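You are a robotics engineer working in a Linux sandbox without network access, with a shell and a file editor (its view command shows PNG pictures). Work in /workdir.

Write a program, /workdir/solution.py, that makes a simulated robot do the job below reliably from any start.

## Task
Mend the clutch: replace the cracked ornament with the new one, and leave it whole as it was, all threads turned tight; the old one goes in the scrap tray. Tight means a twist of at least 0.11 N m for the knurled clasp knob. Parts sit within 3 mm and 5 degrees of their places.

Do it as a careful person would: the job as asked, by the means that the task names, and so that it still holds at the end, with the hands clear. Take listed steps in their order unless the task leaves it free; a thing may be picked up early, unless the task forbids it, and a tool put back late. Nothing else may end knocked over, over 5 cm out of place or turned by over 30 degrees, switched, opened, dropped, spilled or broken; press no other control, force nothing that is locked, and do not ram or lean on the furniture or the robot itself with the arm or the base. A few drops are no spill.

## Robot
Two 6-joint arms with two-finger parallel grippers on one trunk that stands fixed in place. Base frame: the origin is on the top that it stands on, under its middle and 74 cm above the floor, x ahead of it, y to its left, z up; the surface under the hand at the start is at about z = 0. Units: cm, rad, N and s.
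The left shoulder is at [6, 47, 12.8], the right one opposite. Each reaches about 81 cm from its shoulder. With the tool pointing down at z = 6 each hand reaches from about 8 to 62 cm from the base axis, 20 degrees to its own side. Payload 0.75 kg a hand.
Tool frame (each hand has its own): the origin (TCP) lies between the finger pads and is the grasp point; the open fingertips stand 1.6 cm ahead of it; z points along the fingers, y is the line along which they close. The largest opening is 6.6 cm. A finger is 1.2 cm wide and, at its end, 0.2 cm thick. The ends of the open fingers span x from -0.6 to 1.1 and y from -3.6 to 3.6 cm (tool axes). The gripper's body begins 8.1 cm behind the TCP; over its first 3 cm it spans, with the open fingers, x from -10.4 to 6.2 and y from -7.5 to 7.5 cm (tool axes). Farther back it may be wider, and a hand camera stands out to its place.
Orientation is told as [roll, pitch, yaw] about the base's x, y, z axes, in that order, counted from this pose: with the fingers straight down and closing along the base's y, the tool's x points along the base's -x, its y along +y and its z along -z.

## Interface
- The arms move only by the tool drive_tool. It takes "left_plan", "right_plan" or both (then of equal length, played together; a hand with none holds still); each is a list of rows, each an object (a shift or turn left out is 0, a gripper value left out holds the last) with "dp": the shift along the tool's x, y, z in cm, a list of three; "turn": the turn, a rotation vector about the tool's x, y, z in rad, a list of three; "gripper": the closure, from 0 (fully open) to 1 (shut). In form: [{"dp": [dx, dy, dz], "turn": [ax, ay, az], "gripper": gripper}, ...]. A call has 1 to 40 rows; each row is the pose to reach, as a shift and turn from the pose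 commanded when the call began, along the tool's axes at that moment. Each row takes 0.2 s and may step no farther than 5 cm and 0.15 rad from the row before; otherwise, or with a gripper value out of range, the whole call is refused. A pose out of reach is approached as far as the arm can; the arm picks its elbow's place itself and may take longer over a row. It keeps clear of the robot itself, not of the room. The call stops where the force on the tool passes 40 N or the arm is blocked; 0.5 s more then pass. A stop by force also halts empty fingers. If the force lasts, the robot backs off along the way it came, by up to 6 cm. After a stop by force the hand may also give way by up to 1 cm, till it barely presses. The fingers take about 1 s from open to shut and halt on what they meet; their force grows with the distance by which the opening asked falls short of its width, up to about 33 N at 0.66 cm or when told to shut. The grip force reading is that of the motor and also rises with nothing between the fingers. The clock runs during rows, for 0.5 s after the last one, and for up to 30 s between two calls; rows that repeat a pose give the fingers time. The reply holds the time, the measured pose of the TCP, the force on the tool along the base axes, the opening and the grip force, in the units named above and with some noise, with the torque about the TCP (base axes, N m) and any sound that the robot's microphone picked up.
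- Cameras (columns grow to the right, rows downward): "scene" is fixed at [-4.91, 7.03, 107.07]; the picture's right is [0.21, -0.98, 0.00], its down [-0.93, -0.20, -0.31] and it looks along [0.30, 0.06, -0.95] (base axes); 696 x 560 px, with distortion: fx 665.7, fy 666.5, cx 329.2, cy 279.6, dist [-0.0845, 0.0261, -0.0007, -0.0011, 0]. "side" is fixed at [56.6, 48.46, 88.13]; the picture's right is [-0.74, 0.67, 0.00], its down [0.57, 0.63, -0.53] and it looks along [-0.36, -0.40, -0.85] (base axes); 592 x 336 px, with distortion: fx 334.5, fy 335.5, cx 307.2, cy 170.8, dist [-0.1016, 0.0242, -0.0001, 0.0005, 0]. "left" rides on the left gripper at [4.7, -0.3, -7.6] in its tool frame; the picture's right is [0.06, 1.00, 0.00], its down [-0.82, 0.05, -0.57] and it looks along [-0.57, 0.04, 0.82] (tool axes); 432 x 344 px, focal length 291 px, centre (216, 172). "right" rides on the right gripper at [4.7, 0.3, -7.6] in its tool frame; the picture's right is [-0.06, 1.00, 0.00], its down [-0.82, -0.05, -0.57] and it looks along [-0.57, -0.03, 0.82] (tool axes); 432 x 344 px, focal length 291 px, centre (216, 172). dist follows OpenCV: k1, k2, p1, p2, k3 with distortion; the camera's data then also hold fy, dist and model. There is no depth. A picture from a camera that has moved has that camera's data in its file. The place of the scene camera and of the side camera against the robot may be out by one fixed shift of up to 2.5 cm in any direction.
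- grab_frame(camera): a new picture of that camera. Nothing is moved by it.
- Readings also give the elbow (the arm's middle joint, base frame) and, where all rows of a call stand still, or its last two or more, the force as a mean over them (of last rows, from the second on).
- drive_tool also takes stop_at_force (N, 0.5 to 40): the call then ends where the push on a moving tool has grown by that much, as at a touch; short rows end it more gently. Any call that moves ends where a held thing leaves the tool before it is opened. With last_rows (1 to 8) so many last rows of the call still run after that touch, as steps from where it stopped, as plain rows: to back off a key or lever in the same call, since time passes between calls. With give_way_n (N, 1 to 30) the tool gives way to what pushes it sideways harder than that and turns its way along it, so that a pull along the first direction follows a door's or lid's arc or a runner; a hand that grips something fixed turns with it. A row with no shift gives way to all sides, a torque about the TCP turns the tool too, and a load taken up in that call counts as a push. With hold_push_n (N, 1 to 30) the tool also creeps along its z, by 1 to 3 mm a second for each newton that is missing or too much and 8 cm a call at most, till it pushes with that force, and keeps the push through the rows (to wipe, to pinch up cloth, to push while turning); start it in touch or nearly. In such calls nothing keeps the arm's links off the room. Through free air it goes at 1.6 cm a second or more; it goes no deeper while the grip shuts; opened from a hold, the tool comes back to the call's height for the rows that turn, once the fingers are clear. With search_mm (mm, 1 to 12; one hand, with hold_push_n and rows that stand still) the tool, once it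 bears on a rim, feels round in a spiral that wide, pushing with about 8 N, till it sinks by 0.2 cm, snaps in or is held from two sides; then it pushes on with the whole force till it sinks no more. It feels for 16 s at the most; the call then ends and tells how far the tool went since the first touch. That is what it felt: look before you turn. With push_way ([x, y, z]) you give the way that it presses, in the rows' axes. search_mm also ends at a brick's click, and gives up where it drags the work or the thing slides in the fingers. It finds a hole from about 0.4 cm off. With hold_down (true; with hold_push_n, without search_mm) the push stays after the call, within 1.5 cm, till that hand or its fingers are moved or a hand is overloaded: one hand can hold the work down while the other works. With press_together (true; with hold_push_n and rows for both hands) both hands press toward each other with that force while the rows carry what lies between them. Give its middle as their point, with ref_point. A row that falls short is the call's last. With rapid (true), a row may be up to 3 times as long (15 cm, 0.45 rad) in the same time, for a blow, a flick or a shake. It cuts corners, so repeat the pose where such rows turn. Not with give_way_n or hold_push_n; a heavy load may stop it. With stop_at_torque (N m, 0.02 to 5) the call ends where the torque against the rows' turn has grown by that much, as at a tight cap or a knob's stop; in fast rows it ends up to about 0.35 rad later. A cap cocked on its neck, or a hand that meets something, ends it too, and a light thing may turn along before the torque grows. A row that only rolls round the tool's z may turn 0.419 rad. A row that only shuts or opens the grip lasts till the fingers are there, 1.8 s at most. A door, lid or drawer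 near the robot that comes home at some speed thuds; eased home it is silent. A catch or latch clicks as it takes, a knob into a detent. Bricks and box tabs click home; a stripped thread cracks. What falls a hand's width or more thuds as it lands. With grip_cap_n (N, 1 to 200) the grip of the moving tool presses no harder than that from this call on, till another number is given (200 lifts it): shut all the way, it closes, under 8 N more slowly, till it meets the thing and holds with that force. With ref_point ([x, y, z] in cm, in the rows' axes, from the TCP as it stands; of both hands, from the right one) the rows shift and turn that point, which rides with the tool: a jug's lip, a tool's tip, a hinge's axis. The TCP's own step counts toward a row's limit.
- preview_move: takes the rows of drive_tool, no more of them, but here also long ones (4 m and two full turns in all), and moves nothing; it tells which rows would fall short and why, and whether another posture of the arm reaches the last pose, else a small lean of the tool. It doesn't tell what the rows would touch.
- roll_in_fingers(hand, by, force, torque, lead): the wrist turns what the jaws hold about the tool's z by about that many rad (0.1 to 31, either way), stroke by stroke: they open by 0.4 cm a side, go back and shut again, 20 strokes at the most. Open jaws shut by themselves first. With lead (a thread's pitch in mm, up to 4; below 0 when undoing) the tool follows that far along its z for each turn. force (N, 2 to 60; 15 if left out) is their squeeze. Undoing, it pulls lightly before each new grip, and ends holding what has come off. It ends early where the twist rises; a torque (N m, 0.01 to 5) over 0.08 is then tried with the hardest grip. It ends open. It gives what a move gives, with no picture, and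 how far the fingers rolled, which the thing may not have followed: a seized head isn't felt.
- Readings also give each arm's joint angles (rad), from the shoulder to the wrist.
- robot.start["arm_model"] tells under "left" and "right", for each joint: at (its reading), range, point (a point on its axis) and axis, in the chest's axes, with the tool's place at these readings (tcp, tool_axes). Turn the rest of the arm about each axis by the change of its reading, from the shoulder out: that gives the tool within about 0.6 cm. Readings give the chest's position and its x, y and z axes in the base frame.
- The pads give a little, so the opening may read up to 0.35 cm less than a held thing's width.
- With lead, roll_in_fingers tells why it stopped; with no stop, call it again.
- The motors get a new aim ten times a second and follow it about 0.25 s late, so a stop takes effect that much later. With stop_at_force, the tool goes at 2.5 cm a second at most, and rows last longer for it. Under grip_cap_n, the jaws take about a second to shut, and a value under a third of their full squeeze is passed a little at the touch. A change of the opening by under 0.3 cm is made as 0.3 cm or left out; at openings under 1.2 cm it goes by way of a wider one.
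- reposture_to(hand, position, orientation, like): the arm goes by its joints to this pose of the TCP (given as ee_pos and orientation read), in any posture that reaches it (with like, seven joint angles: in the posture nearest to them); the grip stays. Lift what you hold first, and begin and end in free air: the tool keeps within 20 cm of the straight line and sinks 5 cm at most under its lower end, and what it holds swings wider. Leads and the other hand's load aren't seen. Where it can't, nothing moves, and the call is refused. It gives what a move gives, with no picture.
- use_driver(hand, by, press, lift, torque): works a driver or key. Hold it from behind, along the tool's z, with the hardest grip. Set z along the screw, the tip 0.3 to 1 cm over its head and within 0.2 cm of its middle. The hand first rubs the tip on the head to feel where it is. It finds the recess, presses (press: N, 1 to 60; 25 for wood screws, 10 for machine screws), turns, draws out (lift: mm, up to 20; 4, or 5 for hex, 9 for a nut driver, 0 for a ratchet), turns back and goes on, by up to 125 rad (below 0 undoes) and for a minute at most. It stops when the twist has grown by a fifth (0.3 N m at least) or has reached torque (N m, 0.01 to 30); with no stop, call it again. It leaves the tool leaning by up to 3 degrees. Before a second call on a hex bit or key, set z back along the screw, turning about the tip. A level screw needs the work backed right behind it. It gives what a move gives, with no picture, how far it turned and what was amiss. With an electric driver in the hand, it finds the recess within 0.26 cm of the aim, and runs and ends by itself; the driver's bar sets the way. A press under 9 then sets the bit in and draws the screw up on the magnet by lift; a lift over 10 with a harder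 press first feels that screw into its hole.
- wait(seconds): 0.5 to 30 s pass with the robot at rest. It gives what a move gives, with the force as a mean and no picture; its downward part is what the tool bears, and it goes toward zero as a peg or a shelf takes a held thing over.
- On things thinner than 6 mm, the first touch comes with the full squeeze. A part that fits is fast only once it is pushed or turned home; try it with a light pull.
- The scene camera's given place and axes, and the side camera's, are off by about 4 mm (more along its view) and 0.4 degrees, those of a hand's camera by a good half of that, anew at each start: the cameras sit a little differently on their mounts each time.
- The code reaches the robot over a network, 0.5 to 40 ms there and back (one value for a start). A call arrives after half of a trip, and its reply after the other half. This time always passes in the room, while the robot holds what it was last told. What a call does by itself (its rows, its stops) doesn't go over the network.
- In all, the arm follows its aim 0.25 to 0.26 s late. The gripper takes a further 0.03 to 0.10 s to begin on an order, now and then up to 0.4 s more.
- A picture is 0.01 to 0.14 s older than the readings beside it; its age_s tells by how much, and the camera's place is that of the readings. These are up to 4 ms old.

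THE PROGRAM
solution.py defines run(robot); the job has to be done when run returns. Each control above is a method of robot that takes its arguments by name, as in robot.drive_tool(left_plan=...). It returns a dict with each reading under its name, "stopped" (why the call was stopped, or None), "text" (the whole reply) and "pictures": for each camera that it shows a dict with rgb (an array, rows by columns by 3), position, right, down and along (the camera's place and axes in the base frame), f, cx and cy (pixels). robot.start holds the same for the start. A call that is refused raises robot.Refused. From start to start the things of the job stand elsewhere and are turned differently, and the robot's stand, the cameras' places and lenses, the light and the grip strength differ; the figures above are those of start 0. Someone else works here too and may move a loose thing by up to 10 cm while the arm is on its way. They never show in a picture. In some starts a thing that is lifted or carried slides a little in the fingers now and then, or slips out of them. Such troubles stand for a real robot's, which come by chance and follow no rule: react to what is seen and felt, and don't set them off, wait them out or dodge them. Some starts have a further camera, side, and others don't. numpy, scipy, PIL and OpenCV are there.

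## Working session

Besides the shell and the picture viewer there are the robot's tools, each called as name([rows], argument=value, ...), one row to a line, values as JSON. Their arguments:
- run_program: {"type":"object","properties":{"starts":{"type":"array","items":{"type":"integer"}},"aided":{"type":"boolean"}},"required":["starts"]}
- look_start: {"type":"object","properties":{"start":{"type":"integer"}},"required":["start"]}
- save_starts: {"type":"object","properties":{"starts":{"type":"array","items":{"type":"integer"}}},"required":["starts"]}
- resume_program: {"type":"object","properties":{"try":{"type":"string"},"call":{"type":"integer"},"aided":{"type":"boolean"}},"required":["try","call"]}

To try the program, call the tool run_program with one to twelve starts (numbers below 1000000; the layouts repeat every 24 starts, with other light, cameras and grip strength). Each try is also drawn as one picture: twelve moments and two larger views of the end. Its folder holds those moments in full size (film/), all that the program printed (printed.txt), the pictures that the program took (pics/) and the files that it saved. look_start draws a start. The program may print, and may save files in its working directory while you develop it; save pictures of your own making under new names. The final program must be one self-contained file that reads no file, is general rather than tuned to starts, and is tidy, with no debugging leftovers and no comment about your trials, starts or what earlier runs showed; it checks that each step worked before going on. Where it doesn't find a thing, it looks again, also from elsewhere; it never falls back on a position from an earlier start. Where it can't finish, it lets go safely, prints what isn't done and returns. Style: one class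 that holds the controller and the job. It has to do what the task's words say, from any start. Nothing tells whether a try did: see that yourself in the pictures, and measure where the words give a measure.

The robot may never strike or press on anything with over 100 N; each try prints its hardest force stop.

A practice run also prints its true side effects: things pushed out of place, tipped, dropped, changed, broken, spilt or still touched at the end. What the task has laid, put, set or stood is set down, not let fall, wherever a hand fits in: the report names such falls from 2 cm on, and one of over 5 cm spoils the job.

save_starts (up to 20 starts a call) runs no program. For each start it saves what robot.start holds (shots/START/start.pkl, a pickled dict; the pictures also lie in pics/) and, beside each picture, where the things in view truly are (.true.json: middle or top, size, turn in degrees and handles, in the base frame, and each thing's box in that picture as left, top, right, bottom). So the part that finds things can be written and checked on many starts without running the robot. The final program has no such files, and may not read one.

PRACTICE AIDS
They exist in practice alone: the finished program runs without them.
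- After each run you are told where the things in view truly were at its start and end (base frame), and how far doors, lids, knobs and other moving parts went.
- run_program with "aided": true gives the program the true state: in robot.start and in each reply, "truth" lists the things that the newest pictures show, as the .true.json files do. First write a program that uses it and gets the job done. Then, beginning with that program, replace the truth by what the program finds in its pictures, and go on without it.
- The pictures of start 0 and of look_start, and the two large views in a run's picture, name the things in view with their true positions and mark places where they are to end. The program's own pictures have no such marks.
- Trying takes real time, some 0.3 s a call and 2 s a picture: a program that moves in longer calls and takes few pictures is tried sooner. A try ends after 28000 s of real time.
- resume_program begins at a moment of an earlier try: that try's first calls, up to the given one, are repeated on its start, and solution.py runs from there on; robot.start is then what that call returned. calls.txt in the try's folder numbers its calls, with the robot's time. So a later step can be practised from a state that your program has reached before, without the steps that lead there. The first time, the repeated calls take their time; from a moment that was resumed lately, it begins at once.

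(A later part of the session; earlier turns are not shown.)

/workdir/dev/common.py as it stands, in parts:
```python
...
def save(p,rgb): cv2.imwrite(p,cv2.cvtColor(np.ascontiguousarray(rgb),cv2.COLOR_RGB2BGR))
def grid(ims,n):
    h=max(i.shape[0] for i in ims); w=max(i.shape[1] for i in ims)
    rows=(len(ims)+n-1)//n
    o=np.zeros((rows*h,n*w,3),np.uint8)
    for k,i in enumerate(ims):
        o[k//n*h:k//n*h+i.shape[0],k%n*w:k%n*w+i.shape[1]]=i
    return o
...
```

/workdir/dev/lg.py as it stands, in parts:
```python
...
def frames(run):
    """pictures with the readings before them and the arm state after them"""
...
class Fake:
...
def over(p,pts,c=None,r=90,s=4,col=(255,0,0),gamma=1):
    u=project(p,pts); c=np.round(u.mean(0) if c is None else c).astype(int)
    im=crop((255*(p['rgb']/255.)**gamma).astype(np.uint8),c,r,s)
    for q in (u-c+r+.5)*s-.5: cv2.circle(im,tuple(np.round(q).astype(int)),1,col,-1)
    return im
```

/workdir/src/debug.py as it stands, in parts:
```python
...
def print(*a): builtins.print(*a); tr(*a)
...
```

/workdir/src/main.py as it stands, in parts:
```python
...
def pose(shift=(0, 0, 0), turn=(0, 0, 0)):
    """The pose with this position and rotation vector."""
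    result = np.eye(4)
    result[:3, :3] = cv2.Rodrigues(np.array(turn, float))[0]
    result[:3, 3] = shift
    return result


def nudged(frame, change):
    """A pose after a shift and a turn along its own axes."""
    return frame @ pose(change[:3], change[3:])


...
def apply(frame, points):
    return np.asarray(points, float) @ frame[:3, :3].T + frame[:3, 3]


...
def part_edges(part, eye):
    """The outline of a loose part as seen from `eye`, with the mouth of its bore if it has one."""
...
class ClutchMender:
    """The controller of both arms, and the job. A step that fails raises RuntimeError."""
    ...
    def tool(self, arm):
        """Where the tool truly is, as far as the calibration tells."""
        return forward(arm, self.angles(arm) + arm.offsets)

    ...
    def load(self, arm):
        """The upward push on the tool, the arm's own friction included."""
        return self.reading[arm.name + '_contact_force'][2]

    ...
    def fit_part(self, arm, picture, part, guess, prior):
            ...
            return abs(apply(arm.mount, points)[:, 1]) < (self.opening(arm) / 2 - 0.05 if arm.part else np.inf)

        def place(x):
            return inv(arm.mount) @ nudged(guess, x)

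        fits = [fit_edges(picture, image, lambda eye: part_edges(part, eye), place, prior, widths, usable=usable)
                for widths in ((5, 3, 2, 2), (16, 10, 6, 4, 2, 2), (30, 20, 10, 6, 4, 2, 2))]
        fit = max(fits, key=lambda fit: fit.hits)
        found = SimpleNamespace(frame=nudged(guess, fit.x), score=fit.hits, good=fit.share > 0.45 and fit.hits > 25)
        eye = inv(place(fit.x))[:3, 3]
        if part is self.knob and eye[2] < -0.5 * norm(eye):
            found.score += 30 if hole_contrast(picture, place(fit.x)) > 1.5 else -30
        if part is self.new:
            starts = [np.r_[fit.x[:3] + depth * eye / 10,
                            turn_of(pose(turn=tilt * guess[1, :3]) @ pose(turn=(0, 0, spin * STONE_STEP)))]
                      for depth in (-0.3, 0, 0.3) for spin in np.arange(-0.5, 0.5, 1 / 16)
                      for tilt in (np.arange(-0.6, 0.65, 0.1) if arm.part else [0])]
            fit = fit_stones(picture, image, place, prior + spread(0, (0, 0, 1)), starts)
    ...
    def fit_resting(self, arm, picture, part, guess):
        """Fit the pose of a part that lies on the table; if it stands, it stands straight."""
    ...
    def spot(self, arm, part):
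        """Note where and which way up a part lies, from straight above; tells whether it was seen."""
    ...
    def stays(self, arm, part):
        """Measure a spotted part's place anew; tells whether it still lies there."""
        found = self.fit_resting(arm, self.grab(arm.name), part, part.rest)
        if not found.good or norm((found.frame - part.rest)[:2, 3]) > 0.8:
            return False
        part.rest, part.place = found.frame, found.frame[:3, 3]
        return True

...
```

```bash
cd /workdir; for s in 18 24; do echo == $s; grep -n "spot(\|stays(\|pick_up(\|fetch(\|slide(" runs/024_start$s/trace.txt | sed -n 8,26p | cut -c1-190; done; echo; for s in 2 6 12 13 19 23 25 27 9 20; do grep -h "stays(" runs/024_start$s/trace.txt | cut -c1-150 | head -6; done
```

```text
== 18
118:        [154-164 t207] slide(left,[0.09 0.04 0.92],T[23.86 -0.38 12.12]z[0.7 0.3],4.60,0.15) -> True rel [ 0.14 -0.16  4.7 ] tilt 0.3 TRUE [0.  0.  4.8] tilt 0 yaw -90.0 cl [24.1, -0.1, 
171:      [206-205 t264] free_spot(left,cracked ornament,0.01) -> [ 10.08 -11.     0.99]
177:        [212-223 t284] slide(left,[0.15 0.02 0.76],T[ 10.08 -11.     0.99]z[0. 0.],-1.50,0.40,0.40) -> False TRUE [10.4, -11.2, 1.0] tilt 0
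205:        [243-243 t318] spot(left,cracked ornament) -> True hits 67 share 0.70 rest [ 10.05 -11.19   1.19] axis [-0. -0.  1.] TRUE [10.4, -11.2, 1.0] tilt 0
211:          [249-249 t325] stays(left,cracked ornament) -> True hits 44 share 0.46 rest [ 10.   -11.07   1.14] axis [ 0. -0.  1.] TRUE [10.4, -11.2, 1.0] tilt 0
213:          [254-262 t334] slide(left,[0.2  0.   0.95],T[ 10.   -11.07   1.14]z[0. 0.],0,0.12,0.40) -> True
214:          [263-263 t334] stays(left,cracked ornament) -> False hits 40 share 0.42
216:      [240-264 t336] pick_up(left,cracked ornament,0.15) -> False
222:        [269-269 t343] spot(left,cracked ornament) -> True hits 61 share 0.64 rest [ 10.02 -11.25   1.26] axis [-0. -0.  1.] TRUE [10.4, -11.2, 1.0] tilt 0
228:          [276-276 t351] stays(left,cracked ornament) -> True hits 46 share 0.48 rest [ 10.06 -11.18   1.33] axis [-0. -0.  1.] TRUE [10.4, -11.2, 1.0] tilt 0
230:          [286-293 t364] slide(left,[0.2  0.   0.95],T[ 10.06 -11.18   1.33]z[0. 0.],0,0.12,0.40) -> True
231:          [294-294 t364] stays(left,cracked ornament) -> False hits 40 share 0.42
233:      [265-295 t365] pick_up(left,cracked ornament,0.15) -> False
239:        [300-300 t373] spot(left,cracked ornament) -> True hits 67 share 0.70 rest [ 10.06 -11.19   1.26] axis [ 0. -0.  1.] TRUE [10.4, -11.2, 1.0] tilt 0
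245:          [306-306 t380] stays(left,cracked ornament) -> False hits 37 share 0.39
247:      [296-307 t382] pick_up(left,cracked ornament,0.15) -> False
253:        [312-312 t389] spot(left,cracked ornament) -> True hits 59 share 0.61 rest [  9.95 -11.19   1.24] axis [-0. -0.  1.] TRUE [10.4, -11.2, 1.0] tilt 0
259:          [317-317 t396] stays(left,cracked ornament) -> True hits 45 share 0.47 rest [ 10.03 -11.13   1.28] axis [ 0. -0.  1.] TRUE [10.4, -11.2, 1.0] tilt 0
261:          [327-332 t407] slide(left,[0.2  0.   0.95],T[ 10.03 -11.13   1.28]z[0. 0.],0,0.12,0.40) -> True
== 24
103:        [111-115 t159] slide(left,[0.13 0.05 0.98],T[17.99  9.54 12.3 ]z[-0.1  0.1],1.45,0.15) -> True rel [-0.03 -0.04  1.55] tilt 0.3 TRUE [ 0.  -0.1  1.7] tilt 1 yaw -90.0 cl [18.9, 1
107:        [117-129 t169] slide(left,[0.13 0.05 0.98],T[17.99  9.54 12.3 ]z[-0.1  0.1],4.60,0.15) -> True rel [-0.11 -0.03  4.96] tilt 1.0 TRUE [0.  0.  4.9] tilt 1 yaw -90.0 cl [18.9, 10.0
160:      [168-167 t216] free_spot(left,cracked ornament,-0.00) -> [30.72  8.85  1.21]
166:        [172-182 t231] slide(left,[ 0.21 -0.    0.69],T[30.72  8.85  1.21]z[0. 0.],-1.50,0.40,0.40) -> False TRUE [31.8, 9.3, 1.0] tilt 0
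194:        [201-201 t260] spot(left,cracked ornament) -> True hits 71 share 0.74 rest [30.96  8.88  1.36] axis [ 0. -0.  1.] TRUE [31.8, 9.3, 1.0] tilt 0
200:          [206-206 t266] stays(left,cracked ornament) -> False hits 0 share 0.00
202:      [198-207 t267] pick_up(left,cracked ornament,0) -> False
208:        [212-212 t273] spot(left,cracked ornament) -> True hits 70 share 0.73 rest [27.83  3.78  1.31] axis [ 0. -0.  1.] TRUE [28.6, 4.2, 1.0] tilt 0
209:      [208-212 t273] pick_up(left,cracked ornament,0) -> False
215:        [217-217 t281] spot(left,cracked ornament) -> True hits 70 share 0.73 rest [27.82  3.8   1.28] axis [-0. -0.  1.] TRUE [28.6, 4.2, 1.0] tilt 0
221:          [222-222 t289] stays(left,cracked ornament) -> True hits 55 share 0.57 rest [27.62  3.7   1.33] axis [ 0. -0.  1.] TRUE [28.6, 4.2, 1.0] tilt 0
223:          [224-230 t295] slide(left,[0.2  0.   0.95],T[27.62  3.7   1.33]z[0. 0.],0,0.12,0.40) -> True
224:          [231-231 t295] stays(left,cracked ornament) -> False hits 32 share 0.33
226:      [213-232 t296] pick_up(left,cracked ornament,0) -> False
232:        [237-237 t306] spot(left,cracked ornament) -> True hits 70 share 0.73 rest [27.79  3.8   1.28] axis [-0. -0.  1.] TRUE [28.6, 4.2, 1.0] tilt 0
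238:          [242-242 t314] stays(left,cracked ornament) -> True hits 57 share 0.59 rest [27.67  3.69  1.4 ] axis [ 0. -0.  1.] TRUE [28.6, 4.2, 1.0] tilt 0
240:          [249-254 t323] slide(left,[0.2  0.   0.95],T[27.67  3.69  1.4 ]z[0. 0.],0,0.12,0.40) -> True
241:          [255-255 t323] stays(left,cracked ornament) -> False hits 33 share 0.34
243:      [233-256 t324] pick_up(left,cracked ornament,0) -> False

          [178-178 t232] stays(right,new ornament) -> True hits 19 share 0.71 rest [40.96 -8.55  1.1 ] axis [0. 0. 1.] TRUE [40.6, -8.0, 1.0] tilt 0
          [191-191 t242] stays(right,new ornament) -> True hits 17 share 0.76 rest [40.98 -8.61  1.05] axis [-0.  0.  1.] TRUE [40.6, -8.0, 1.0] tilt 
          [248-248 t299] stays(right,knob) -> True hits 70 share 0.88 rest [  2.54 -14.53   1.08] axis [ 0. -0.  1.] TRUE [2.6, -13.9, 1.0] tilt 0
          [253-253 t302] stays(right,knob) -> True hits 68 share 0.85 rest [  2.61 -14.6    1.09] axis [ 0. -0.  1.] TRUE [2.6, -13.9, 1.0] tilt 0
          [203-203 t246] stays(right,new ornament) -> True hits 20 share 0.85 rest [ 17.07 -20.87   1.21] axis [0. 0. 1.] TRUE [16.6, -20.5, 1.0] tilt
          [208-208 t249] stays(right,new ornament) -> True hits 16 share 0.71 rest [ 17.13 -20.8    1.18] axis [0. 0. 1.] TRUE [16.6, -20.5, 1.0] tilt
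          [259-259 t297] stays(right,knob) -> True hits 60 share 0.75 rest [13.21  2.3   1.27] axis [ 0. -0.  1.] TRUE [12.5, 2.8, 1.0] tilt 0
          [264-264 t300] stays(right,knob) -> True hits 64 share 0.80 rest [13.27  2.38  1.25] axis [ 0. -0.  1.] TRUE [12.5, 2.8, 1.0] tilt 0
          [175-175 t225] stays(right,new ornament) -> True hits 19 share 0.81 rest [ 15.51 -19.4    1.36] axis [ 0. -0.  1.] TRUE [15.7, -19.0, 1.0] t
          [180-180 t229] stays(right,new ornament) -> True hits 15 share 0.71 rest [ 15.57 -19.38   1.33] axis [ 0. -0.  1.] TRUE [15.7, -19.0, 1.0] t
          [232-232 t277] stays(right,knob) -> True hits 64 share 0.80 rest [18.81  3.03  1.38] axis [-0.  0.  1.] TRUE [18.6, 3.4, 1.0] tilt 0
          [237-237 t280] stays(right,knob) -> True hits 63 share 0.79 rest [18.93  3.05  1.45] axis [0. 0. 1.] TRUE [18.6, 3.4, 1.0] tilt 0
          [194-194 t235] stays(right,new ornament) -> True hits 19 share 0.81 rest [  6.65 -16.75   1.6 ] axis [ 0. -0.  1.] TRUE [6.4, -16.5, 1.0] ti
          [200-200 t239] stays(right,new ornament) -> True hits 17 share 0.72 rest [  6.63 -16.69   1.6 ] axis [-0. -0.  1.] TRUE [6.4, -16.5, 1.0] ti
          [257-257 t292] stays(right,knob) -> True hits 59 share 0.74 rest [14.21 -9.64  1.8 ] axis [0. 0. 1.] TRUE [13.8, -9.4, 1.0] tilt 0
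          [266-266 t299] stays(right,knob) -> True hits 57 share 0.71 rest [14.22 -9.68  1.9 ] axis [-0.  0.  1.] TRUE [13.8, -9.4, 1.0] tilt 0
          [223-223 t293] stays(left,cracked ornament) -> True hits 56 share 0.58 rest [ 16.02 -12.01   1.42] axis [-0.  0.  1.] TRUE [15.6, -12.1, 1.0
          [242-242 t307] stays(left,cracked ornament) -> False hits 36 share 0.38
          [257-257 t324] stays(left,cracked ornament) -> True hits 56 share 0.58 rest [ 16.08 -12.05   1.49] axis [-0. -0.  1.] TRUE [15.6, -12.1, 1.0
          [276-276 t337] stays(left,cracked ornament) -> False hits 40 share 0.42
          [288-288 t352] stays(left,cracked ornament) -> True hits 58 share 0.60 rest [ 15.98 -11.95   1.68] axis [-0. -0.  1.] TRUE [15.6, -12.1, 1.0
          [307-307 t366] stays(left,cracked ornament) -> True hits 51 share 0.53 rest [ 15.97 -12.03   1.48] axis [-0. -0.  1.] TRUE [15.6, -12.1, 1.0
          [200-200 t256] stays(right,new ornament) -> True hits 20 share 0.85 rest [41.11 -1.23  0.94] axis [ 0. -0.  1.] TRUE [40.5, -1.1, 1.0] tilt 
          [211-211 t264] stays(right,new ornament) -> True hits 17 share 0.72 rest [41.1  -1.28  0.78] axis [ 0. -0.  1.] TRUE [40.5, -1.1, 1.0] tilt 
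          [273-273 t322] stays(left,knob) -> True hits 62 share 0.78 rest [16.91 -3.81  0.99] axis [ 0. -0.  1.] TRUE [18.2, -3.0, 1.0] tilt 0
          [280-280 t327] stays(left,knob) -> True hits 61 share 0.76 rest [16.91 -3.72  1.08] axis [ 0. -0.  1.] TRUE [18.2, -3.0, 1.0] tilt 0
          [186-186 t226] stays(right,new ornament) -> True hits 20 share 0.81 rest [ 25.15 -14.14   1.23] axis [ 0. -0.  1.] TRUE [25.2, -13.5, 1.0] t
          [192-192 t230] stays(right,new ornament) -> True hits 17 share 0.76 rest [ 25.18 -14.12   1.16] axis [ 0. -0.  1.] TRUE [25.2, -13.5, 1.0] t
          [252-252 t290] stays(left,knob) -> True hits 64 share 0.80 rest [27.07  6.99  1.26] axis [0. 0. 1.] TRUE [27.6, 7.4, 1.0] tilt 0
          [265-265 t298] stays(left,knob) -> True hits 66 share 0.82 rest [27.    6.96  1.15] axis [ 0. -0.  1.] TRUE [27.6, 7.4, 1.0] tilt 0
          [227-227 t277] stays(left,cracked ornament) -> True hits 63 share 0.66 rest [14.16 12.45  1.4 ] axis [0. 0. 1.] TRUE [13.7, 12.5, 1.0] tilt 
          [240-240 t285] stays(left,cracked ornament) -> True hits 58 share 0.60 rest [14.15 12.53  1.28] axis [ 0. -0.  1.] TRUE [13.7, 12.5, 1.0] ti
          [276-276 t330] stays(left,new ornament) -> True hits 19 share 0.77 rest [39.32  0.6   1.17] axis [ 0. -0.  1.] TRUE [38.7, 0.4, 1.0] tilt 0
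          [288-288 t338] stays(left,new ornament) -> True hits 16 share 0.68 rest [39.35  0.66  1.08] axis [0. 0. 1.] TRUE [38.7, 0.4, 1.0] tilt 0
          [338-338 t384] stays(left,knob) -> True hits 52 share 0.65 rest [18.41  4.2   1.16] axis [0. 0. 1.] TRUE [17.8, 4.2, 1.0] tilt 0
          [344-344 t388] stays(left,knob) -> True hits 55 share 0.69 rest [18.48  4.31  1.2 ] axis [-0.  0.  1.] TRUE [17.8, 4.2, 1.0] tilt 0
          [208-208 t274] stays(left,cracked ornament) -> True hits 64 share 0.67 rest [29.3  18.31  1.48] axis [ 0. -0.  1.] TRUE [29.1, 17.8, 1.0] ti
          [213-213 t277] stays(left,cracked ornament) -> True hits 56 share 0.58 rest [29.29 18.36  1.41] axis [ 0. -0.  1.] TRUE [29.1, 17.8, 1.0] ti
          [292-292 t376] stays(left,cracked ornament) -> True hits 61 share 0.64 rest [29.44 18.03  1.4 ] axis [ 0. -0.  1.] TRUE [29.3, 17.5, 1.0] ti
          [303-303 t384] stays(left,cracked ornament) -> True hits 57 share 0.59 rest [29.49 18.08  1.36] axis [ 0. -0.  1.] TRUE [29.3, 17.5, 1.0] ti
          [382-382 t482] stays(left,cracked ornament) -> True hits 64 share 0.67 rest [29.27 18.3   1.43] axis [ 0. -0.  1.] TRUE [29.1, 17.7, 1.0] ti
          [394-394 t490] stays(left,cracked ornament) -> True hits 61 share 0.64 rest [29.32 18.24  1.4 ] axis [ 0. -0.  1.] TRUE [29.1, 17.7, 1.0] ti
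          [220-220 t292] stays(left,cracked ornament) -> True hits 59 share 0.61 rest [13.02 12.46  1.4 ] axis [-0. -0.  1.] TRUE [12.3, 12.0, 1.0] ti
          [226-226 t296] stays(left,cracked ornament) -> True hits 51 share 0.53 rest [13.07 12.45  1.37] axis [-0. -0.  1.] TRUE [12.3, 12.0, 1.0] ti
          [308-308 t406] stays(left,cracked ornament) -> True hits 55 share 0.57 rest [13.46 12.31  1.43] axis [-0. -0.  1.] TRUE [12.7, 11.8, 1.0] ti
          [314-314 t410] stays(left,cracked ornament) -> False hits 36 share 0.38
          [325-325 t427] stays(left,cracked ornament) -> True hits 54 share 0.56 rest [13.51 12.26  1.45] axis [-0. -0.  1.] TRUE [12.7, 11.8, 1.0] ti
          [337-337 t436] stays(left,cracked ornament) -> False hits 39 share 0.41
```

```bash
cd /workdir/dev; cat > t3.py <<'E'
from lg import *
ims=[]
for run,n in (('024_start18',263),('024_start24',231),('024_start18',306),('024_start19',242),('024_start2',191),('024_start6',208)):
    st,F=frames(run); f=[f for f in F if f.n==n][0]
    S=pickle.load(open(f'/workdir/runs/{run}/snaps.pkl','rb')); k=max(k for k in S if k<n); J=pickle.loads(S[k])
    arm=[a for a in J['arms'] if a.name==f.cam][0]
    job=ClutchMender(Fake(st)); vars(job).update(J); job.reading=f.read; job.grab=lambda c:f.p
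    part=job.old if run[-2:] in ('18','24','19') else job.new
    if not hasattr(part,'rest'): job.spot(arm,part)
    found=job.fit_resting(arm,f.p,part,part.rest); fr=inv(job.tool(arm)@arm.mount)@found.frame
    print(found.score,found.good)
    ims.append(over(f.p,apply(fr,part_edges(part,inv(fr)[:3,3])[:,0]),r=75,s=3))
save('/tmp/m.png',grid(ims,3))
E
python3 t3.py
```

```text
Traceback (most recent call last):
  File "/workdir/dev/t3.py", line 10, in <module>
    found=job.fit_resting(arm,f.p,part,part.rest); fr=inv(job.tool(arm)@arm.mount)@found.frame
                                       ^^^^^^^^^
AttributeError: 'types.SimpleNamespace' object has no attribute 'rest'. Did you mean: 'rests'?
```

View /tmp/m.png

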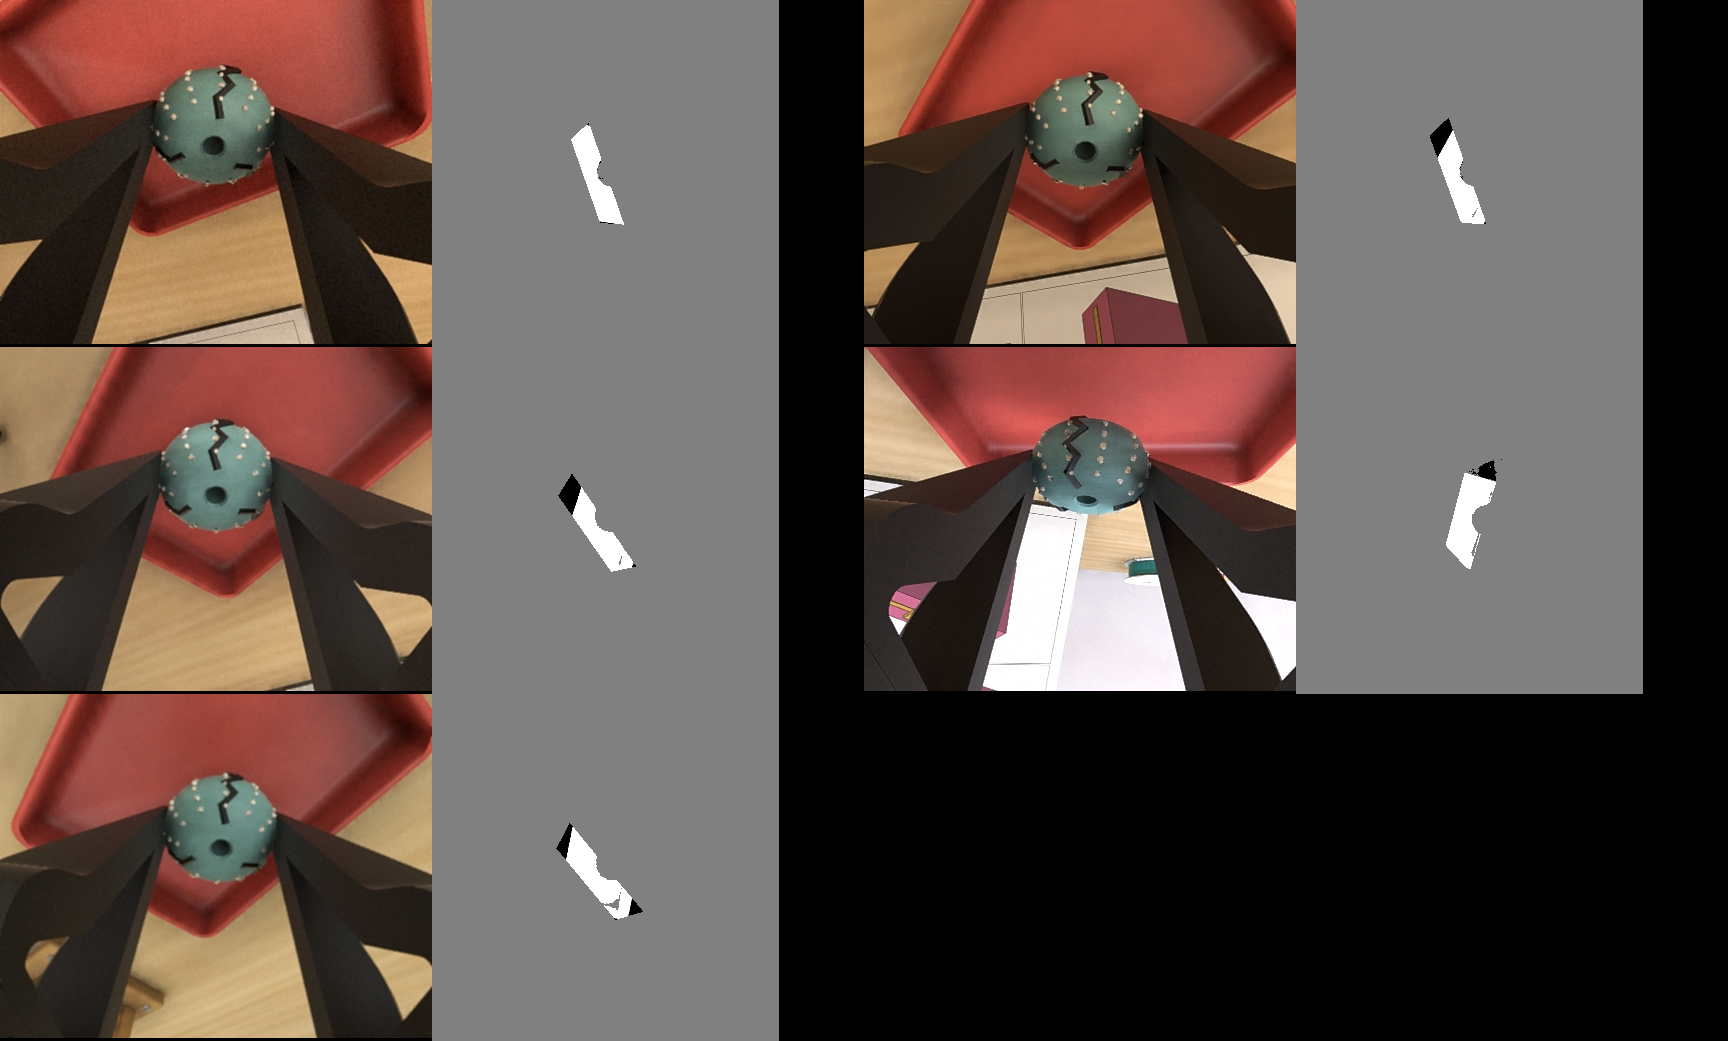

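```bash
cd /workdir/dev; python3 - <<'E'
s=open('t3.py').read()
s=s.replace("    if not hasattr(part,'rest'): job.spot(arm,part)\n","    part.rest=pose(apply(job.tool(arm),(0.2,0,0.95 if n!=306 else 4)))\n")
open('t3.py','w').write(s)
E
python3 t3.py
```

```text
40 False
38 False
38 False
40 False
12.68569792054034 False
93.95248869513335 True
```

View /tmp/m.png

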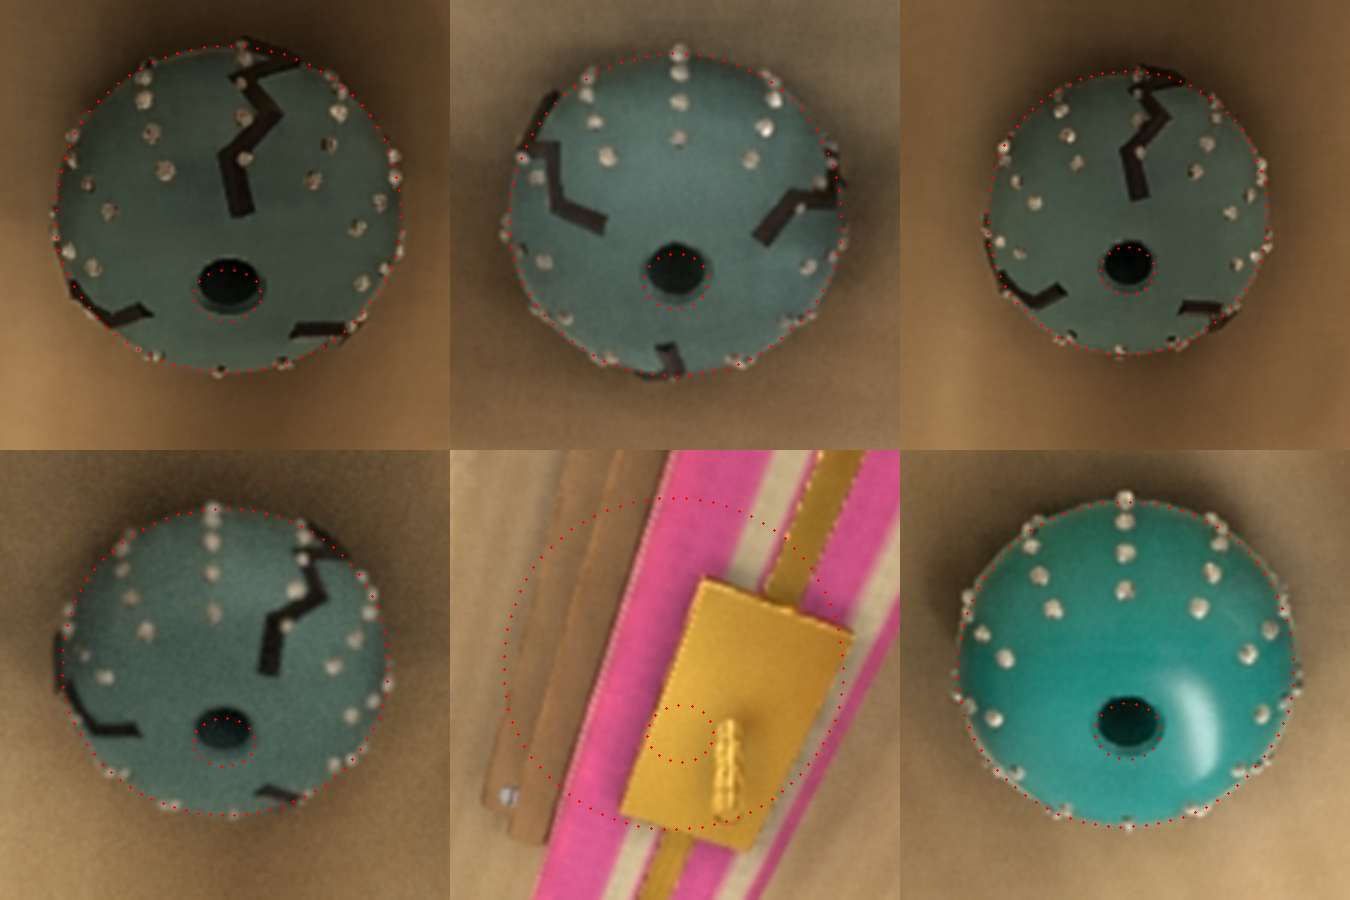

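```bash
cd /workdir; python3 - <<'E'
p='src/main.py'; s=open(p).read()
def rep(a,b):
    global s
    assert s.count(a)==1,(s.count(a),a)
    s=s.replace(a,b)
rep('''        found = SimpleNamespace(frame=nudged(guess, fit.x), score=fit.hits, good=fit.share > 0.45 and fit.hits > 25)
''','''        found = SimpleNamespace(frame=nudged(guess, fit.x), score=fit.hits, share=fit.share,
                                good=fit.share > 0.45 and fit.hits > 25)
''')
rep("if not found.good or norm((found.frame - part.rest)[:2, 3]) > 0.8:","if found.share < 0.25 or norm((found.frame - part.rest)[:2, 3]) > 0.8:")
open(p,'w').write(s)
E
for s in 2 27; do grep -n "tighten(right\|tighten(left" -B22 runs/024_start$s/trace.txt | grep "stroke\|tighten" | cut -c1-60,130-260; done
```

```text
275-    [328-328 t408] stroke(right,-2.60,0.40) -> True rel 28.9, 0.0, 8.0] 1 undone 6.7 tw 0.12 open 2.41 F [-4.9, -9.5, -0.1] M [0.12, 0.04, 0.12]
279-    [332-332 t424] stroke(right,-2.60,0.14) -> True rel , 0.0, 8.0] 0 undone 1.6 tw 0.20 open 2.3 F [3.6, 4.9, 2.6] M [-0.04, 0.15, 0.2]
285-    [338-338 t432] stroke(right,-2.60,0.14) -> False rel9, 0.0, 8.0] 0 undone 1.4 tw -0.08 open 2.33 F [2.6, 3.5, 1.4] M [0.01, 0.11, -0.08]
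290-      [352-352 t443] stroke(right,0.65) -> True rel [-0.0, 8.0] 0 undone 1.4 tw 0.24 open 2.42 F [2.4, 5.3, 3.5] M [-0.11, -0.06, 0.24]
291-      [353-353 t444] stroke(right,0.60) -> True rel [-0.0, 8.0] 0 undone 1.3 tw 0.22 open 2.41 F [-2.4, -5.7, 0.1] M [0.12, -0.06, 0.22]
292-      [354-354 t445] stroke(right,0.55) -> True rel [-0..0, 0.0, 8.0] 0 undone 1.3 tw 0.20 open 2.4 F [-2.1, -6.6, 0.8] M [0.12, -0.06, 0.2]
293-      [355-355 t445] stroke(right,0.50) -> True rel [-0.1, 8.0] 0 undone 1.2 tw 0.16 open 2.38 F [4.1, 5.2, 4.9] M [-0.14, 0.07, 0.16]
294-      [356-356 t446] stroke(right,0.45) -> True rel [-0..0, 0.1, 8.0] 0 undone 1.2 tw 0.12 open 2.36 F [-1.0, -4.6, -0.8] M [0.1, -0.01, 0.12]
295:    [339-356 t446] tighten(right) -> 0.15
333-    [429-429 t483] stroke(left,-2.60,0.40) -> True rel [9.1, 5.1, 8.2] 2 undone 15.4 tw 0.09 open 2.39 F [1.1, -3.0, -0.3] M [-0.03, -0.11, 0.09]
337-    [438-438 t496] stroke(left,-2.60,0.40) -> True rel [29.0, 5.1, 8.0] 1 undone 10.2 tw 0.07 open 2.29 F [0.2, -2.0, -0.1] M [0.14, -0.03, 0.07]
341-    [444-444 t507] stroke(left,-2.60,0.40) -> True rel [, 5.1, 8.1] 1 undone 5.0 tw 0.09 open 2.4 F [1.6, -2.6, 0.3] M [0.0, -0.02, 0.09]
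346-    [448-448 t523] stroke(left,-2.60,0.14) -> False rel , 5.1, 8.1] 1 undone 1.5 tw -0.30 open 2.36 F [0.3, 0.6, -0.3] M [-0.04, -0.17, -0.3]
351-      [464-464 t536] stroke(left,0.65) -> True rel [-0.0, 8.0] 0 undone 1.4 tw 0.18 open 2.34 F [0.8, -3.9, 0.7] M [-0.05, -0.03, 0.18]
352-      [465-465 t536] stroke(left,0.60) -> True rel [-0.1, 8.0] 0 undone 1.4 tw 0.12 open 2.31 F [1.5, -3.2, 1.8] M [-0.01, -0.02, 0.12]
353-      [466-466 t537] stroke(left,0.55) -> True rel [-0.1, 8.0] 0 undone 1.3 tw 0.05 open 2.27 F [0.6, -3.6, 0.8] M [-0.08, -0.01, 0.05]
354:    [449-466 t537] tighten(left) -> 0.07
360-    [474-474 t545] stroke(left,-2.60,0.14) -> False rel , 5.1, 8.0] 0 undone 1.2 tw -0.30 open 2.39 F [0.8, -0.2, 1.5] M [0.02, -0.01, -0.3]
364-      [488-488 t556] stroke(left,0.65) -> True rel [-0.0, 8.0] 0 undone 1.2 tw 0.30 open 2.39 F [-2.0, 0.6, -0.2] M [0.06, -0.05, 0.3]
365-      [489-489 t557] stroke(left,0.60) -> True rel [-0.0, 8.0] 0 undone 1.1 tw 0.23 open 2.38 F [-2.1, 1.0, 0.5] M [0.09, 0.0, 0.23]
366-      [490-490 t557] stroke(left,0.55) -> True rel [-0.0, 8.0] 0 undone 1.1 tw 0.19 open 2.36 F [-2.3, 1.4, 0.2] M [0.11, 0.0, 0.19]
367-      [491-491 t558] stroke(left,0.50) -> True rel [-0.0, 8.0] 0 undone 1.0 tw 0.14 open 2.34 F [-2.3, 1.7, 0.6] M [0.1, -0.01, 0.14]
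368:    [475-491 t558] tighten(left) -> 0.17
```

```bash
cd /workdir; for s in 2 27 6 12 13 19 23 25; do echo == $s; grep "tighten(right\|tighten(left" -B26 runs/024_start$s/trace.txt | grep "stroke\|tighten\|grasp" | sed -E 's/^ *\[([0-9]+)-[^ ]* [^ ]* ([a-z]+)\(([^)]*)\) -> ([A-Za-z0-9.]+).* yaw ([-0-9.]+).* (undone.*)/\1 \2 \4 yaw \5 \6/' | cut -c1-140 | tail -14; done
```

```text
== 2
324 stroke True yaw -102.0 undone 11.9 tw 0.17 open 2.36 F [-2.7, -5.5, 0.0] M [0.09, 0.07, 0.17]
327 grasp None yaw -102.0 undone 11.9 tw -0.12 open 2.41 F [1.1, 2.3, 3.0] M [-0.16, 0.12, -0.12]
328 stroke True yaw -39.0 undone 6.7 tw 0.12 open 2.41 F [-4.9, -9.5, -0.1] M [0.12, 0.04, 0.12]
331 grasp None yaw -40.0 undone 6.7 tw -0.03 open 2.3 F [0.7, 3.7, 2.2] M [-0.11, 0.1, -0.03]
332 stroke True yaw 24.0 undone 1.6 tw 0.20 open 2.3 F [3.6, 4.9, 2.6] M [-0.04, 0.15, 0.2]
337 grasp None yaw 24.0 undone 1.6 tw 0.03 open 2.36 F [3.8, 4.2, 1.9] M [0.0, 0.1, 0.03]
338 stroke False yaw 13.0 undone 1.4 tw -0.08 open 2.33 F [2.6, 3.5, 1.4] M [0.01, 0.11, -0.08]
351 grasp None yaw 13.0 undone 1.4 tw -0.05 open 2.42 F [-2.7, -6.6, 1.3] M [0.08, 0.01, -0.05]
352 stroke True yaw 12.0 undone 1.4 tw 0.24 open 2.42 F [2.4, 5.3, 3.5] M [-0.11, -0.06, 0.24]
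353 stroke True yaw 12.0 undone 1.3 tw 0.22 open 2.41 F [-2.4, -5.7, 0.1] M [0.12, -0.06, 0.22]
354 stroke True yaw 12.0 undone 1.3 tw 0.20 open 2.4 F [-2.1, -6.6, 0.8] M [0.12, -0.06, 0.2]
355 stroke True yaw 12.0 undone 1.2 tw 0.16 open 2.38 F [4.1, 5.2, 4.9] M [-0.14, 0.07, 0.16]
356 stroke True yaw 12.0 undone 1.2 tw 0.12 open 2.36 F [-1.0, -4.6, -0.8] M [0.1, -0.01, 0.12]
    [339-356 t446] tighten(right) -> 0.15
== 27
448 stroke False yaw 74.0 undone 1.5 tw -0.30 open 2.36 F [0.3, 0.6, -0.3] M [-0.04, -0.17, -0.3]
463 grasp None yaw 74.0 undone 1.5 tw 0.04 open 2.36 F [2.4, -5.9, 2.9] M [-0.02, 0.04, 0.04]
464 stroke True yaw 73.0 undone 1.4 tw 0.18 open 2.34 F [0.8, -3.9, 0.7] M [-0.05, -0.03, 0.18]
465 stroke True yaw 73.0 undone 1.4 tw 0.12 open 2.31 F [1.5, -3.2, 1.8] M [-0.01, -0.02, 0.12]
466 stroke True yaw 73.0 undone 1.3 tw 0.05 open 2.27 F [0.6, -3.6, 0.8] M [-0.08, -0.01, 0.05]
    [449-466 t537] tighten(left) -> 0.07
473 grasp None yaw 73.0 undone 1.3 tw 0.08 open 2.38 F [0.7, -1.4, 0.1] M [0.05, 0.04, 0.08]
474 stroke False yaw 67.0 undone 1.2 tw -0.30 open 2.39 F [0.8, -0.2, 1.5] M [0.02, -0.01, -0.3]
487 grasp None yaw 67.0 undone 1.2 tw 0.02 open 2.4 F [-2.4, 3.1, -0.6] M [0.0, -0.08, 0.02]
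488 stroke True yaw 66.0 undone 1.2 tw 0.30 open 2.39 F [-2.0, 0.6, -0.2] M [0.06, -0.05, 0.3]
489 stroke True yaw 66.0 undone 1.1 tw 0.23 open 2.38 F [-2.1, 1.0, 0.5] M [0.09, 0.0, 0.23]
490 stroke True yaw 66.0 undone 1.1 tw 0.19 open 2.36 F [-2.3, 1.4, 0.2] M [0.11, 0.0, 0.19]
491 stroke True yaw 66.0 undone 1.0 tw 0.14 open 2.34 F [-2.3, 1.7, 0.6] M [0.1, -0.01, 0.14]
    [475-491 t558] tighten(left) -> 0.17
== 6
333 stroke True yaw -43.0 undone 17.1 tw 0.10 open 2.39 F [-1.6, -7.8, 0.4] M [0.11, -0.06, 0.1]
336 grasp None yaw -43.0 undone 17.1 tw -0.12 open 2.38 F [-0.6, -1.6, -0.5] M [0.12, 0.0, -0.12]
337 stroke True yaw 28.0 undone 11.9 tw 0.08 open 2.3 F [-1.0, -2.9, 0.2] M [0.13, -0.07, 0.08]
343 grasp None yaw 28.0 undone 11.9 tw -0.03 open 2.38 F [2.1, 4.0, 1.4] M [-0.03, 0.12, -0.03]
344 stroke True yaw 87.0 undone 6.8 tw 0.09 open 2.36 F [0.9, -0.4, 0.2] M [0.11, -0.07, 0.09]
350 grasp None yaw 87.0 undone 6.8 tw 0.03 open 2.41 F [-1.1, -3.1, 0.3] M [-0.1, -0.02, 0.03]
351 stroke True yaw 151.0 undone 1.6 tw 0.18 open 2.41 F [-1.4, -4.5, -0.7] M [0.08, 0.02, 0.18]
358 grasp None yaw 151.0 undone 1.6 tw 0.05 open 2.34 F [-0.1, -2.4, -1.0] M [0.09, -0.02, 0.05]
359 stroke False yaw 139.0 undone 1.4 tw -0.09 open 2.32 F [1.5, 3.2, 1.5] M [-0.12, 0.11, -0.09]
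371 grasp None yaw 139.0 undone 1.4 tw 0.06 open 2.36 F [2.8, 3.3, 1.6] M [-0.12, 0.16, 0.06]
372 stroke True yaw 139.0 undone 1.3 tw 0.33 open 2.36 F [-1.4, -6.2, 0.5] M [0.2, -0.02, 0.33]
373 stroke True yaw 139.0 undone 1.3 tw 0.37 open 2.38 F [-1.4, -6.8, -0.9] M [0.14, -0.03, 0.37]
    [360-373 t443] tighten(right) -> 0.26
== 12
303 stroke True yaw -110.0 undone 17.1 tw 0.09 open 2.33 F [-1.2, -1.4, -0.7] M [-0.06, -0.09, 0.09]
313 grasp None yaw -110.0 undone 17.1 tw -0.01 open 2.32 F [1.2, 1.3, 1.3] M [0.08, 0.06, -0.01]
314 stroke True yaw -49.0 undone 11.9 tw 0.10 open 2.33 F [2.4, 4.5, 1.6] M [-0.13, 0.0, 0.1]
320 grasp None yaw -49.0 undone 11.9 tw 0.00 open 2.35 F [-0.9, -2.7, -0.3] M [0.02, -0.03, 0.0]
321 stroke True yaw 20.0 undone 6.7 tw 0.08 open 2.29 F [-4.5, -7.3, -0.6] M [0.2, -0.04, 0.08]
327 grasp None yaw 21.0 undone 6.7 tw -0.02 open 2.35 F [3.4, 4.0, 1.8] M [-0.09, 0.09, -0.02]
328 stroke True yaw 83.0 undone 1.5 tw 0.09 open 2.35 F [3.1, 3.2, 1.9] M [-0.16, 0.09, 0.09]
334 grasp None yaw 83.0 undone 1.5 tw 0.03 open 2.39 F [1.7, 4.4, 1.6] M [-0.12, -0.05, 0.03]
335 stroke False yaw 56.0 undone 0.7 tw -0.35 open 2.29 F [-1.6, 0.6, 0.2] M [0.04, -0.04, -0.35]
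348 grasp None yaw 56.0 undone 0.7 tw 0.06 open 2.41 F [-2.3, -6.1, -0.2] M [-0.04, 0.09, 0.06]
349 stroke True yaw 54.0 undone 0.7 tw 0.34 open 2.41 F [-0.5, -0.9, 0.2] M [-0.13, 0.0, 0.34]
350 stroke True yaw 54.0 undone 0.7 tw 0.30 open 2.4 F [3.6, 5.6, 2.9] M [-0.24, 0.08, 0.3]
    [336-350 t431] tighten(right) -> 0.25
== 13
343 stroke True yaw 100.0 undone 17.1 tw 0.09 open 2.42 F [2.2, 0.3, 1.0] M [-0.05, 0.05, 0.09]
346 grasp None yaw 101.0 undone 17.1 tw -0.05 open 2.33 F [-0.9, -2.0, 0.0] M [0.11, 0.03, -0.05]
347 stroke True yaw 165.0 undone 11.9 tw 0.07 open 2.33 F [2.3, 1.3, 2.1] M [0.01, 0.03, 0.07]
350 grasp None yaw 165.0 undone 11.9 tw -0.06 open 2.42 F [0.6, 0.0, -0.1] M [-0.09, 0.0, -0.06]
351 stroke True yaw -131.0 undone 6.7 tw 0.08 open 2.42 F [-0.3, -1.7, -0.2] M [0.07, 0.0, 0.08]
358 grasp None yaw -132.0 undone 6.7 tw 0.10 open 2.39 F [0.4, 1.8, 4.2] M [-0.21, -0.08, 0.1]
359 stroke True yaw -57.0 undone 1.6 tw 0.24 open 2.36 F [0.3, 0.4, 2.3] M [-0.02, 0.01, 0.24]
363 grasp None yaw -56.0 undone 1.6 tw -0.09 open 2.42 F [0.1, -1.6, 0.0] M [0.04, -0.01, -0.09]
364 stroke False yaw -56.0 undone 1.2 tw -0.15 open 2.33 F [-2.3, -3.3, -0.4] M [0.05, -0.04, -0.15]
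380 grasp None yaw -56.0 undone 1.2 tw 0.05 open 2.39 F [-0.7, -2.1, 0.0] M [0.09, 0.08, 0.05]
381 stroke True yaw -57.0 undone 1.2 tw 0.32 open 2.39 F [0.3, -0.8, -0.1] M [0.02, -0.06, 0.32]
382 stroke True yaw -57.0 undone 1.1 tw 0.26 open 2.36 F [0.9, -0.8, 0.1] M [0.03, 0.0, 0.26]
    [365-382 t452] tighten(right) -> 0.24
== 19
483 stroke True yaw 92.0 undone 17.2 tw 0.09 open 2.38 F [-1.5, -1.5, -0.2] M [0.05, -0.17, 0.09]
489 grasp None yaw 94.0 undone 17.2 tw -0.05 open 2.28 F [3.4, 7.7, 3.0] M [-0.19, -0.04, -0.05]
490 stroke True yaw 164.0 undone 12.0 tw 0.12 open 2.24 F [-0.3, 0.7, 0.2] M [0.13, -0.21, 0.12]
495 grasp None yaw 164.0 undone 12.0 tw -0.06 open 2.4 F [-4.6, -8.3, 0.5] M [0.03, -0.06, -0.06]
496 stroke True yaw -134.0 undone 6.8 tw 0.12 open 2.4 F [-0.3, -0.2, 0.0] M [-0.07, -0.06, 0.12]
502 grasp None yaw -134.0 undone 6.8 tw -0.05 open 2.36 F [0.8, 1.9, 1.0] M [-0.14, 0.04, -0.05]
503 stroke True yaw -73.0 undone 1.6 tw 0.24 open 2.36 F [-1.4, -1.9, -0.6] M [0.02, -0.1, 0.24]
508 grasp None yaw -73.0 undone 1.6 tw -0.05 open 2.3 F [1.6, 5.7, 1.9] M [-0.16, -0.04, -0.05]
509 stroke False yaw -83.0 undone 1.5 tw -0.31 open 2.3 F [-0.4, -2.3, 0.5] M [0.08, -0.08, -0.31]
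523 grasp None yaw -83.0 undone 1.5 tw 0.03 open 2.38 F [-3.9, -8.4, 0.3] M [0.07, 0.0, 0.03]
524 stroke True yaw -84.0 undone 1.5 tw 0.31 open 2.38 F [0.9, -0.2, 1.2] M [-0.13, 0.16, 0.31]
525 stroke True yaw -84.0 undone 1.4 tw 0.32 open 2.4 F [-2.8, -6.4, 0.7] M [0.1, 0.06, 0.32]
    [510-525 t618] tighten(right) -> 0.22
== 23
348 stroke True yaw 16.0 undone 20.6 tw 0.08 open 2.4 F [-1.0, 2.1, -0.1] M [-0.08, -0.02, 0.08]
352 grasp None yaw 17.0 undone 20.6 tw 0.03 open 2.3 F [-4.9, 9.7, -0.8] M [-0.19, -0.07, 0.03]
353 stroke True yaw 83.0 undone 15.4 tw 0.12 open 2.3 F [-0.1, 1.0, -0.9] M [0.05, 0.02, 0.12]
356 grasp None yaw 83.0 undone 15.4 tw -0.09 open 2.37 F [-1.3, 2.5, 0.0] M [-0.05, -0.09, -0.09]
357 stroke True yaw 144.0 undone 10.2 tw 0.11 open 2.37 F [0.8, 0.3, 0.3] M [0.12, -0.15, 0.11]
360 grasp None yaw 144.0 undone 10.2 tw -0.11 open 2.4 F [-0.5, -1.3, -0.1] M [-0.02, -0.04, -0.11]
361 stroke True yaw -151.0 undone 5.0 tw 0.12 open 2.4 F [1.0, -2.6, -0.4] M [-0.03, 0.01, 0.12]
364 grasp None yaw -151.0 undone 5.0 tw -0.08 open 2.34 F [-1.8, 5.5, -0.3] M [-0.05, -0.03, -0.08]
365 stroke False yaw 3.0 undone 1.5 tw -0.10 open 2.3 F [-3.9, 6.2, 0.2] M [-0.13, -0.04, -0.1]
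378 grasp None yaw 3.0 undone 1.5 tw 0.01 open 2.27 F [-1.4, 2.8, -0.3] M [-0.14, -0.11, 0.01]
379 stroke True yaw 3.0 undone 1.5 tw 0.18 open 2.24 F [-0.2, -0.1, -0.8] M [-0.06, 0.07, 0.18]
380 stroke True yaw 2.0 undone 1.4 tw 0.29 open 2.24 F [1.5, -2.8, 1.3] M [0.0, 0.09, 0.29]
381 stroke True yaw -1.0 undone 1.4 tw 0.33 open 2.24 F [-4.1, 6.3, 0.0] M [-0.13, -0.11, 0.33]
    [366-381 t461] tighten(left) -> 0.23
== 25
340 stroke True yaw -58.0 undone 5.0 tw 0.05 open 2.39 F [-0.8, 1.1, -0.9] M [0.09, 0.09, 0.05]
343 grasp None yaw -58.0 undone 5.0 tw -0.05 open 2.39 F [0.1, 0.8, 0.3] M [0.03, 0.02, -0.05]
344 stroke False yaw 94.0 undone 1.1 tw -0.23 open 2.29 F [1.5, 0.8, 0.2] M [-0.05, -0.04, -0.23]
357 grasp None yaw 94.0 undone 1.1 tw -0.05 open 2.42 F [-1.7, 3.5, -0.8] M [0.12, -0.02, -0.05]
358 stroke True yaw 93.0 undone 1.1 tw 0.23 open 2.42 F [-1.1, 2.4, -0.4] M [0.14, -0.05, 0.23]
359 stroke True yaw 93.0 undone 1.0 tw 0.18 open 2.42 F [-0.4, -0.3, -0.8] M [0.15, -0.04, 0.18]
360 stroke True yaw 93.0 undone 1.0 tw 0.14 open 2.39 F [-1.6, 2.1, 0.3] M [-0.09, -0.08, 0.14]
361 stroke True yaw 93.0 undone 0.9 tw 0.18 open 2.39 F [-0.9, 1.1, -0.6] M [-0.01, -0.07, 0.18]
362 stroke True yaw 93.0 undone 0.9 tw 0.17 open 2.36 F [-0.6, -2.1, 0.1] M [-0.02, -0.08, 0.17]
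363 stroke True yaw 93.0 undone 0.8 tw 0.22 open 2.36 F [-1.0, -4.1, 2.3] M [0.06, 0.09, 0.22]
364 stroke True yaw 93.0 undone 0.8 tw 0.26 open 2.36 F [-1.5, 1.8, 0.5] M [-0.11, -0.07, 0.26]
365 stroke True yaw 92.0 undone 0.7 tw 0.29 open 2.36 F [-1.2, -1.1, -0.5] M [0.04, 0.12, 0.29]
366 stroke True yaw 91.0 undone 0.7 tw 0.32 open 2.36 F [-1.2, 0.8, 0.1] M [0.01, -0.03, 0.32]
    [345-366 t434] tighten(left) -> 0.23
```

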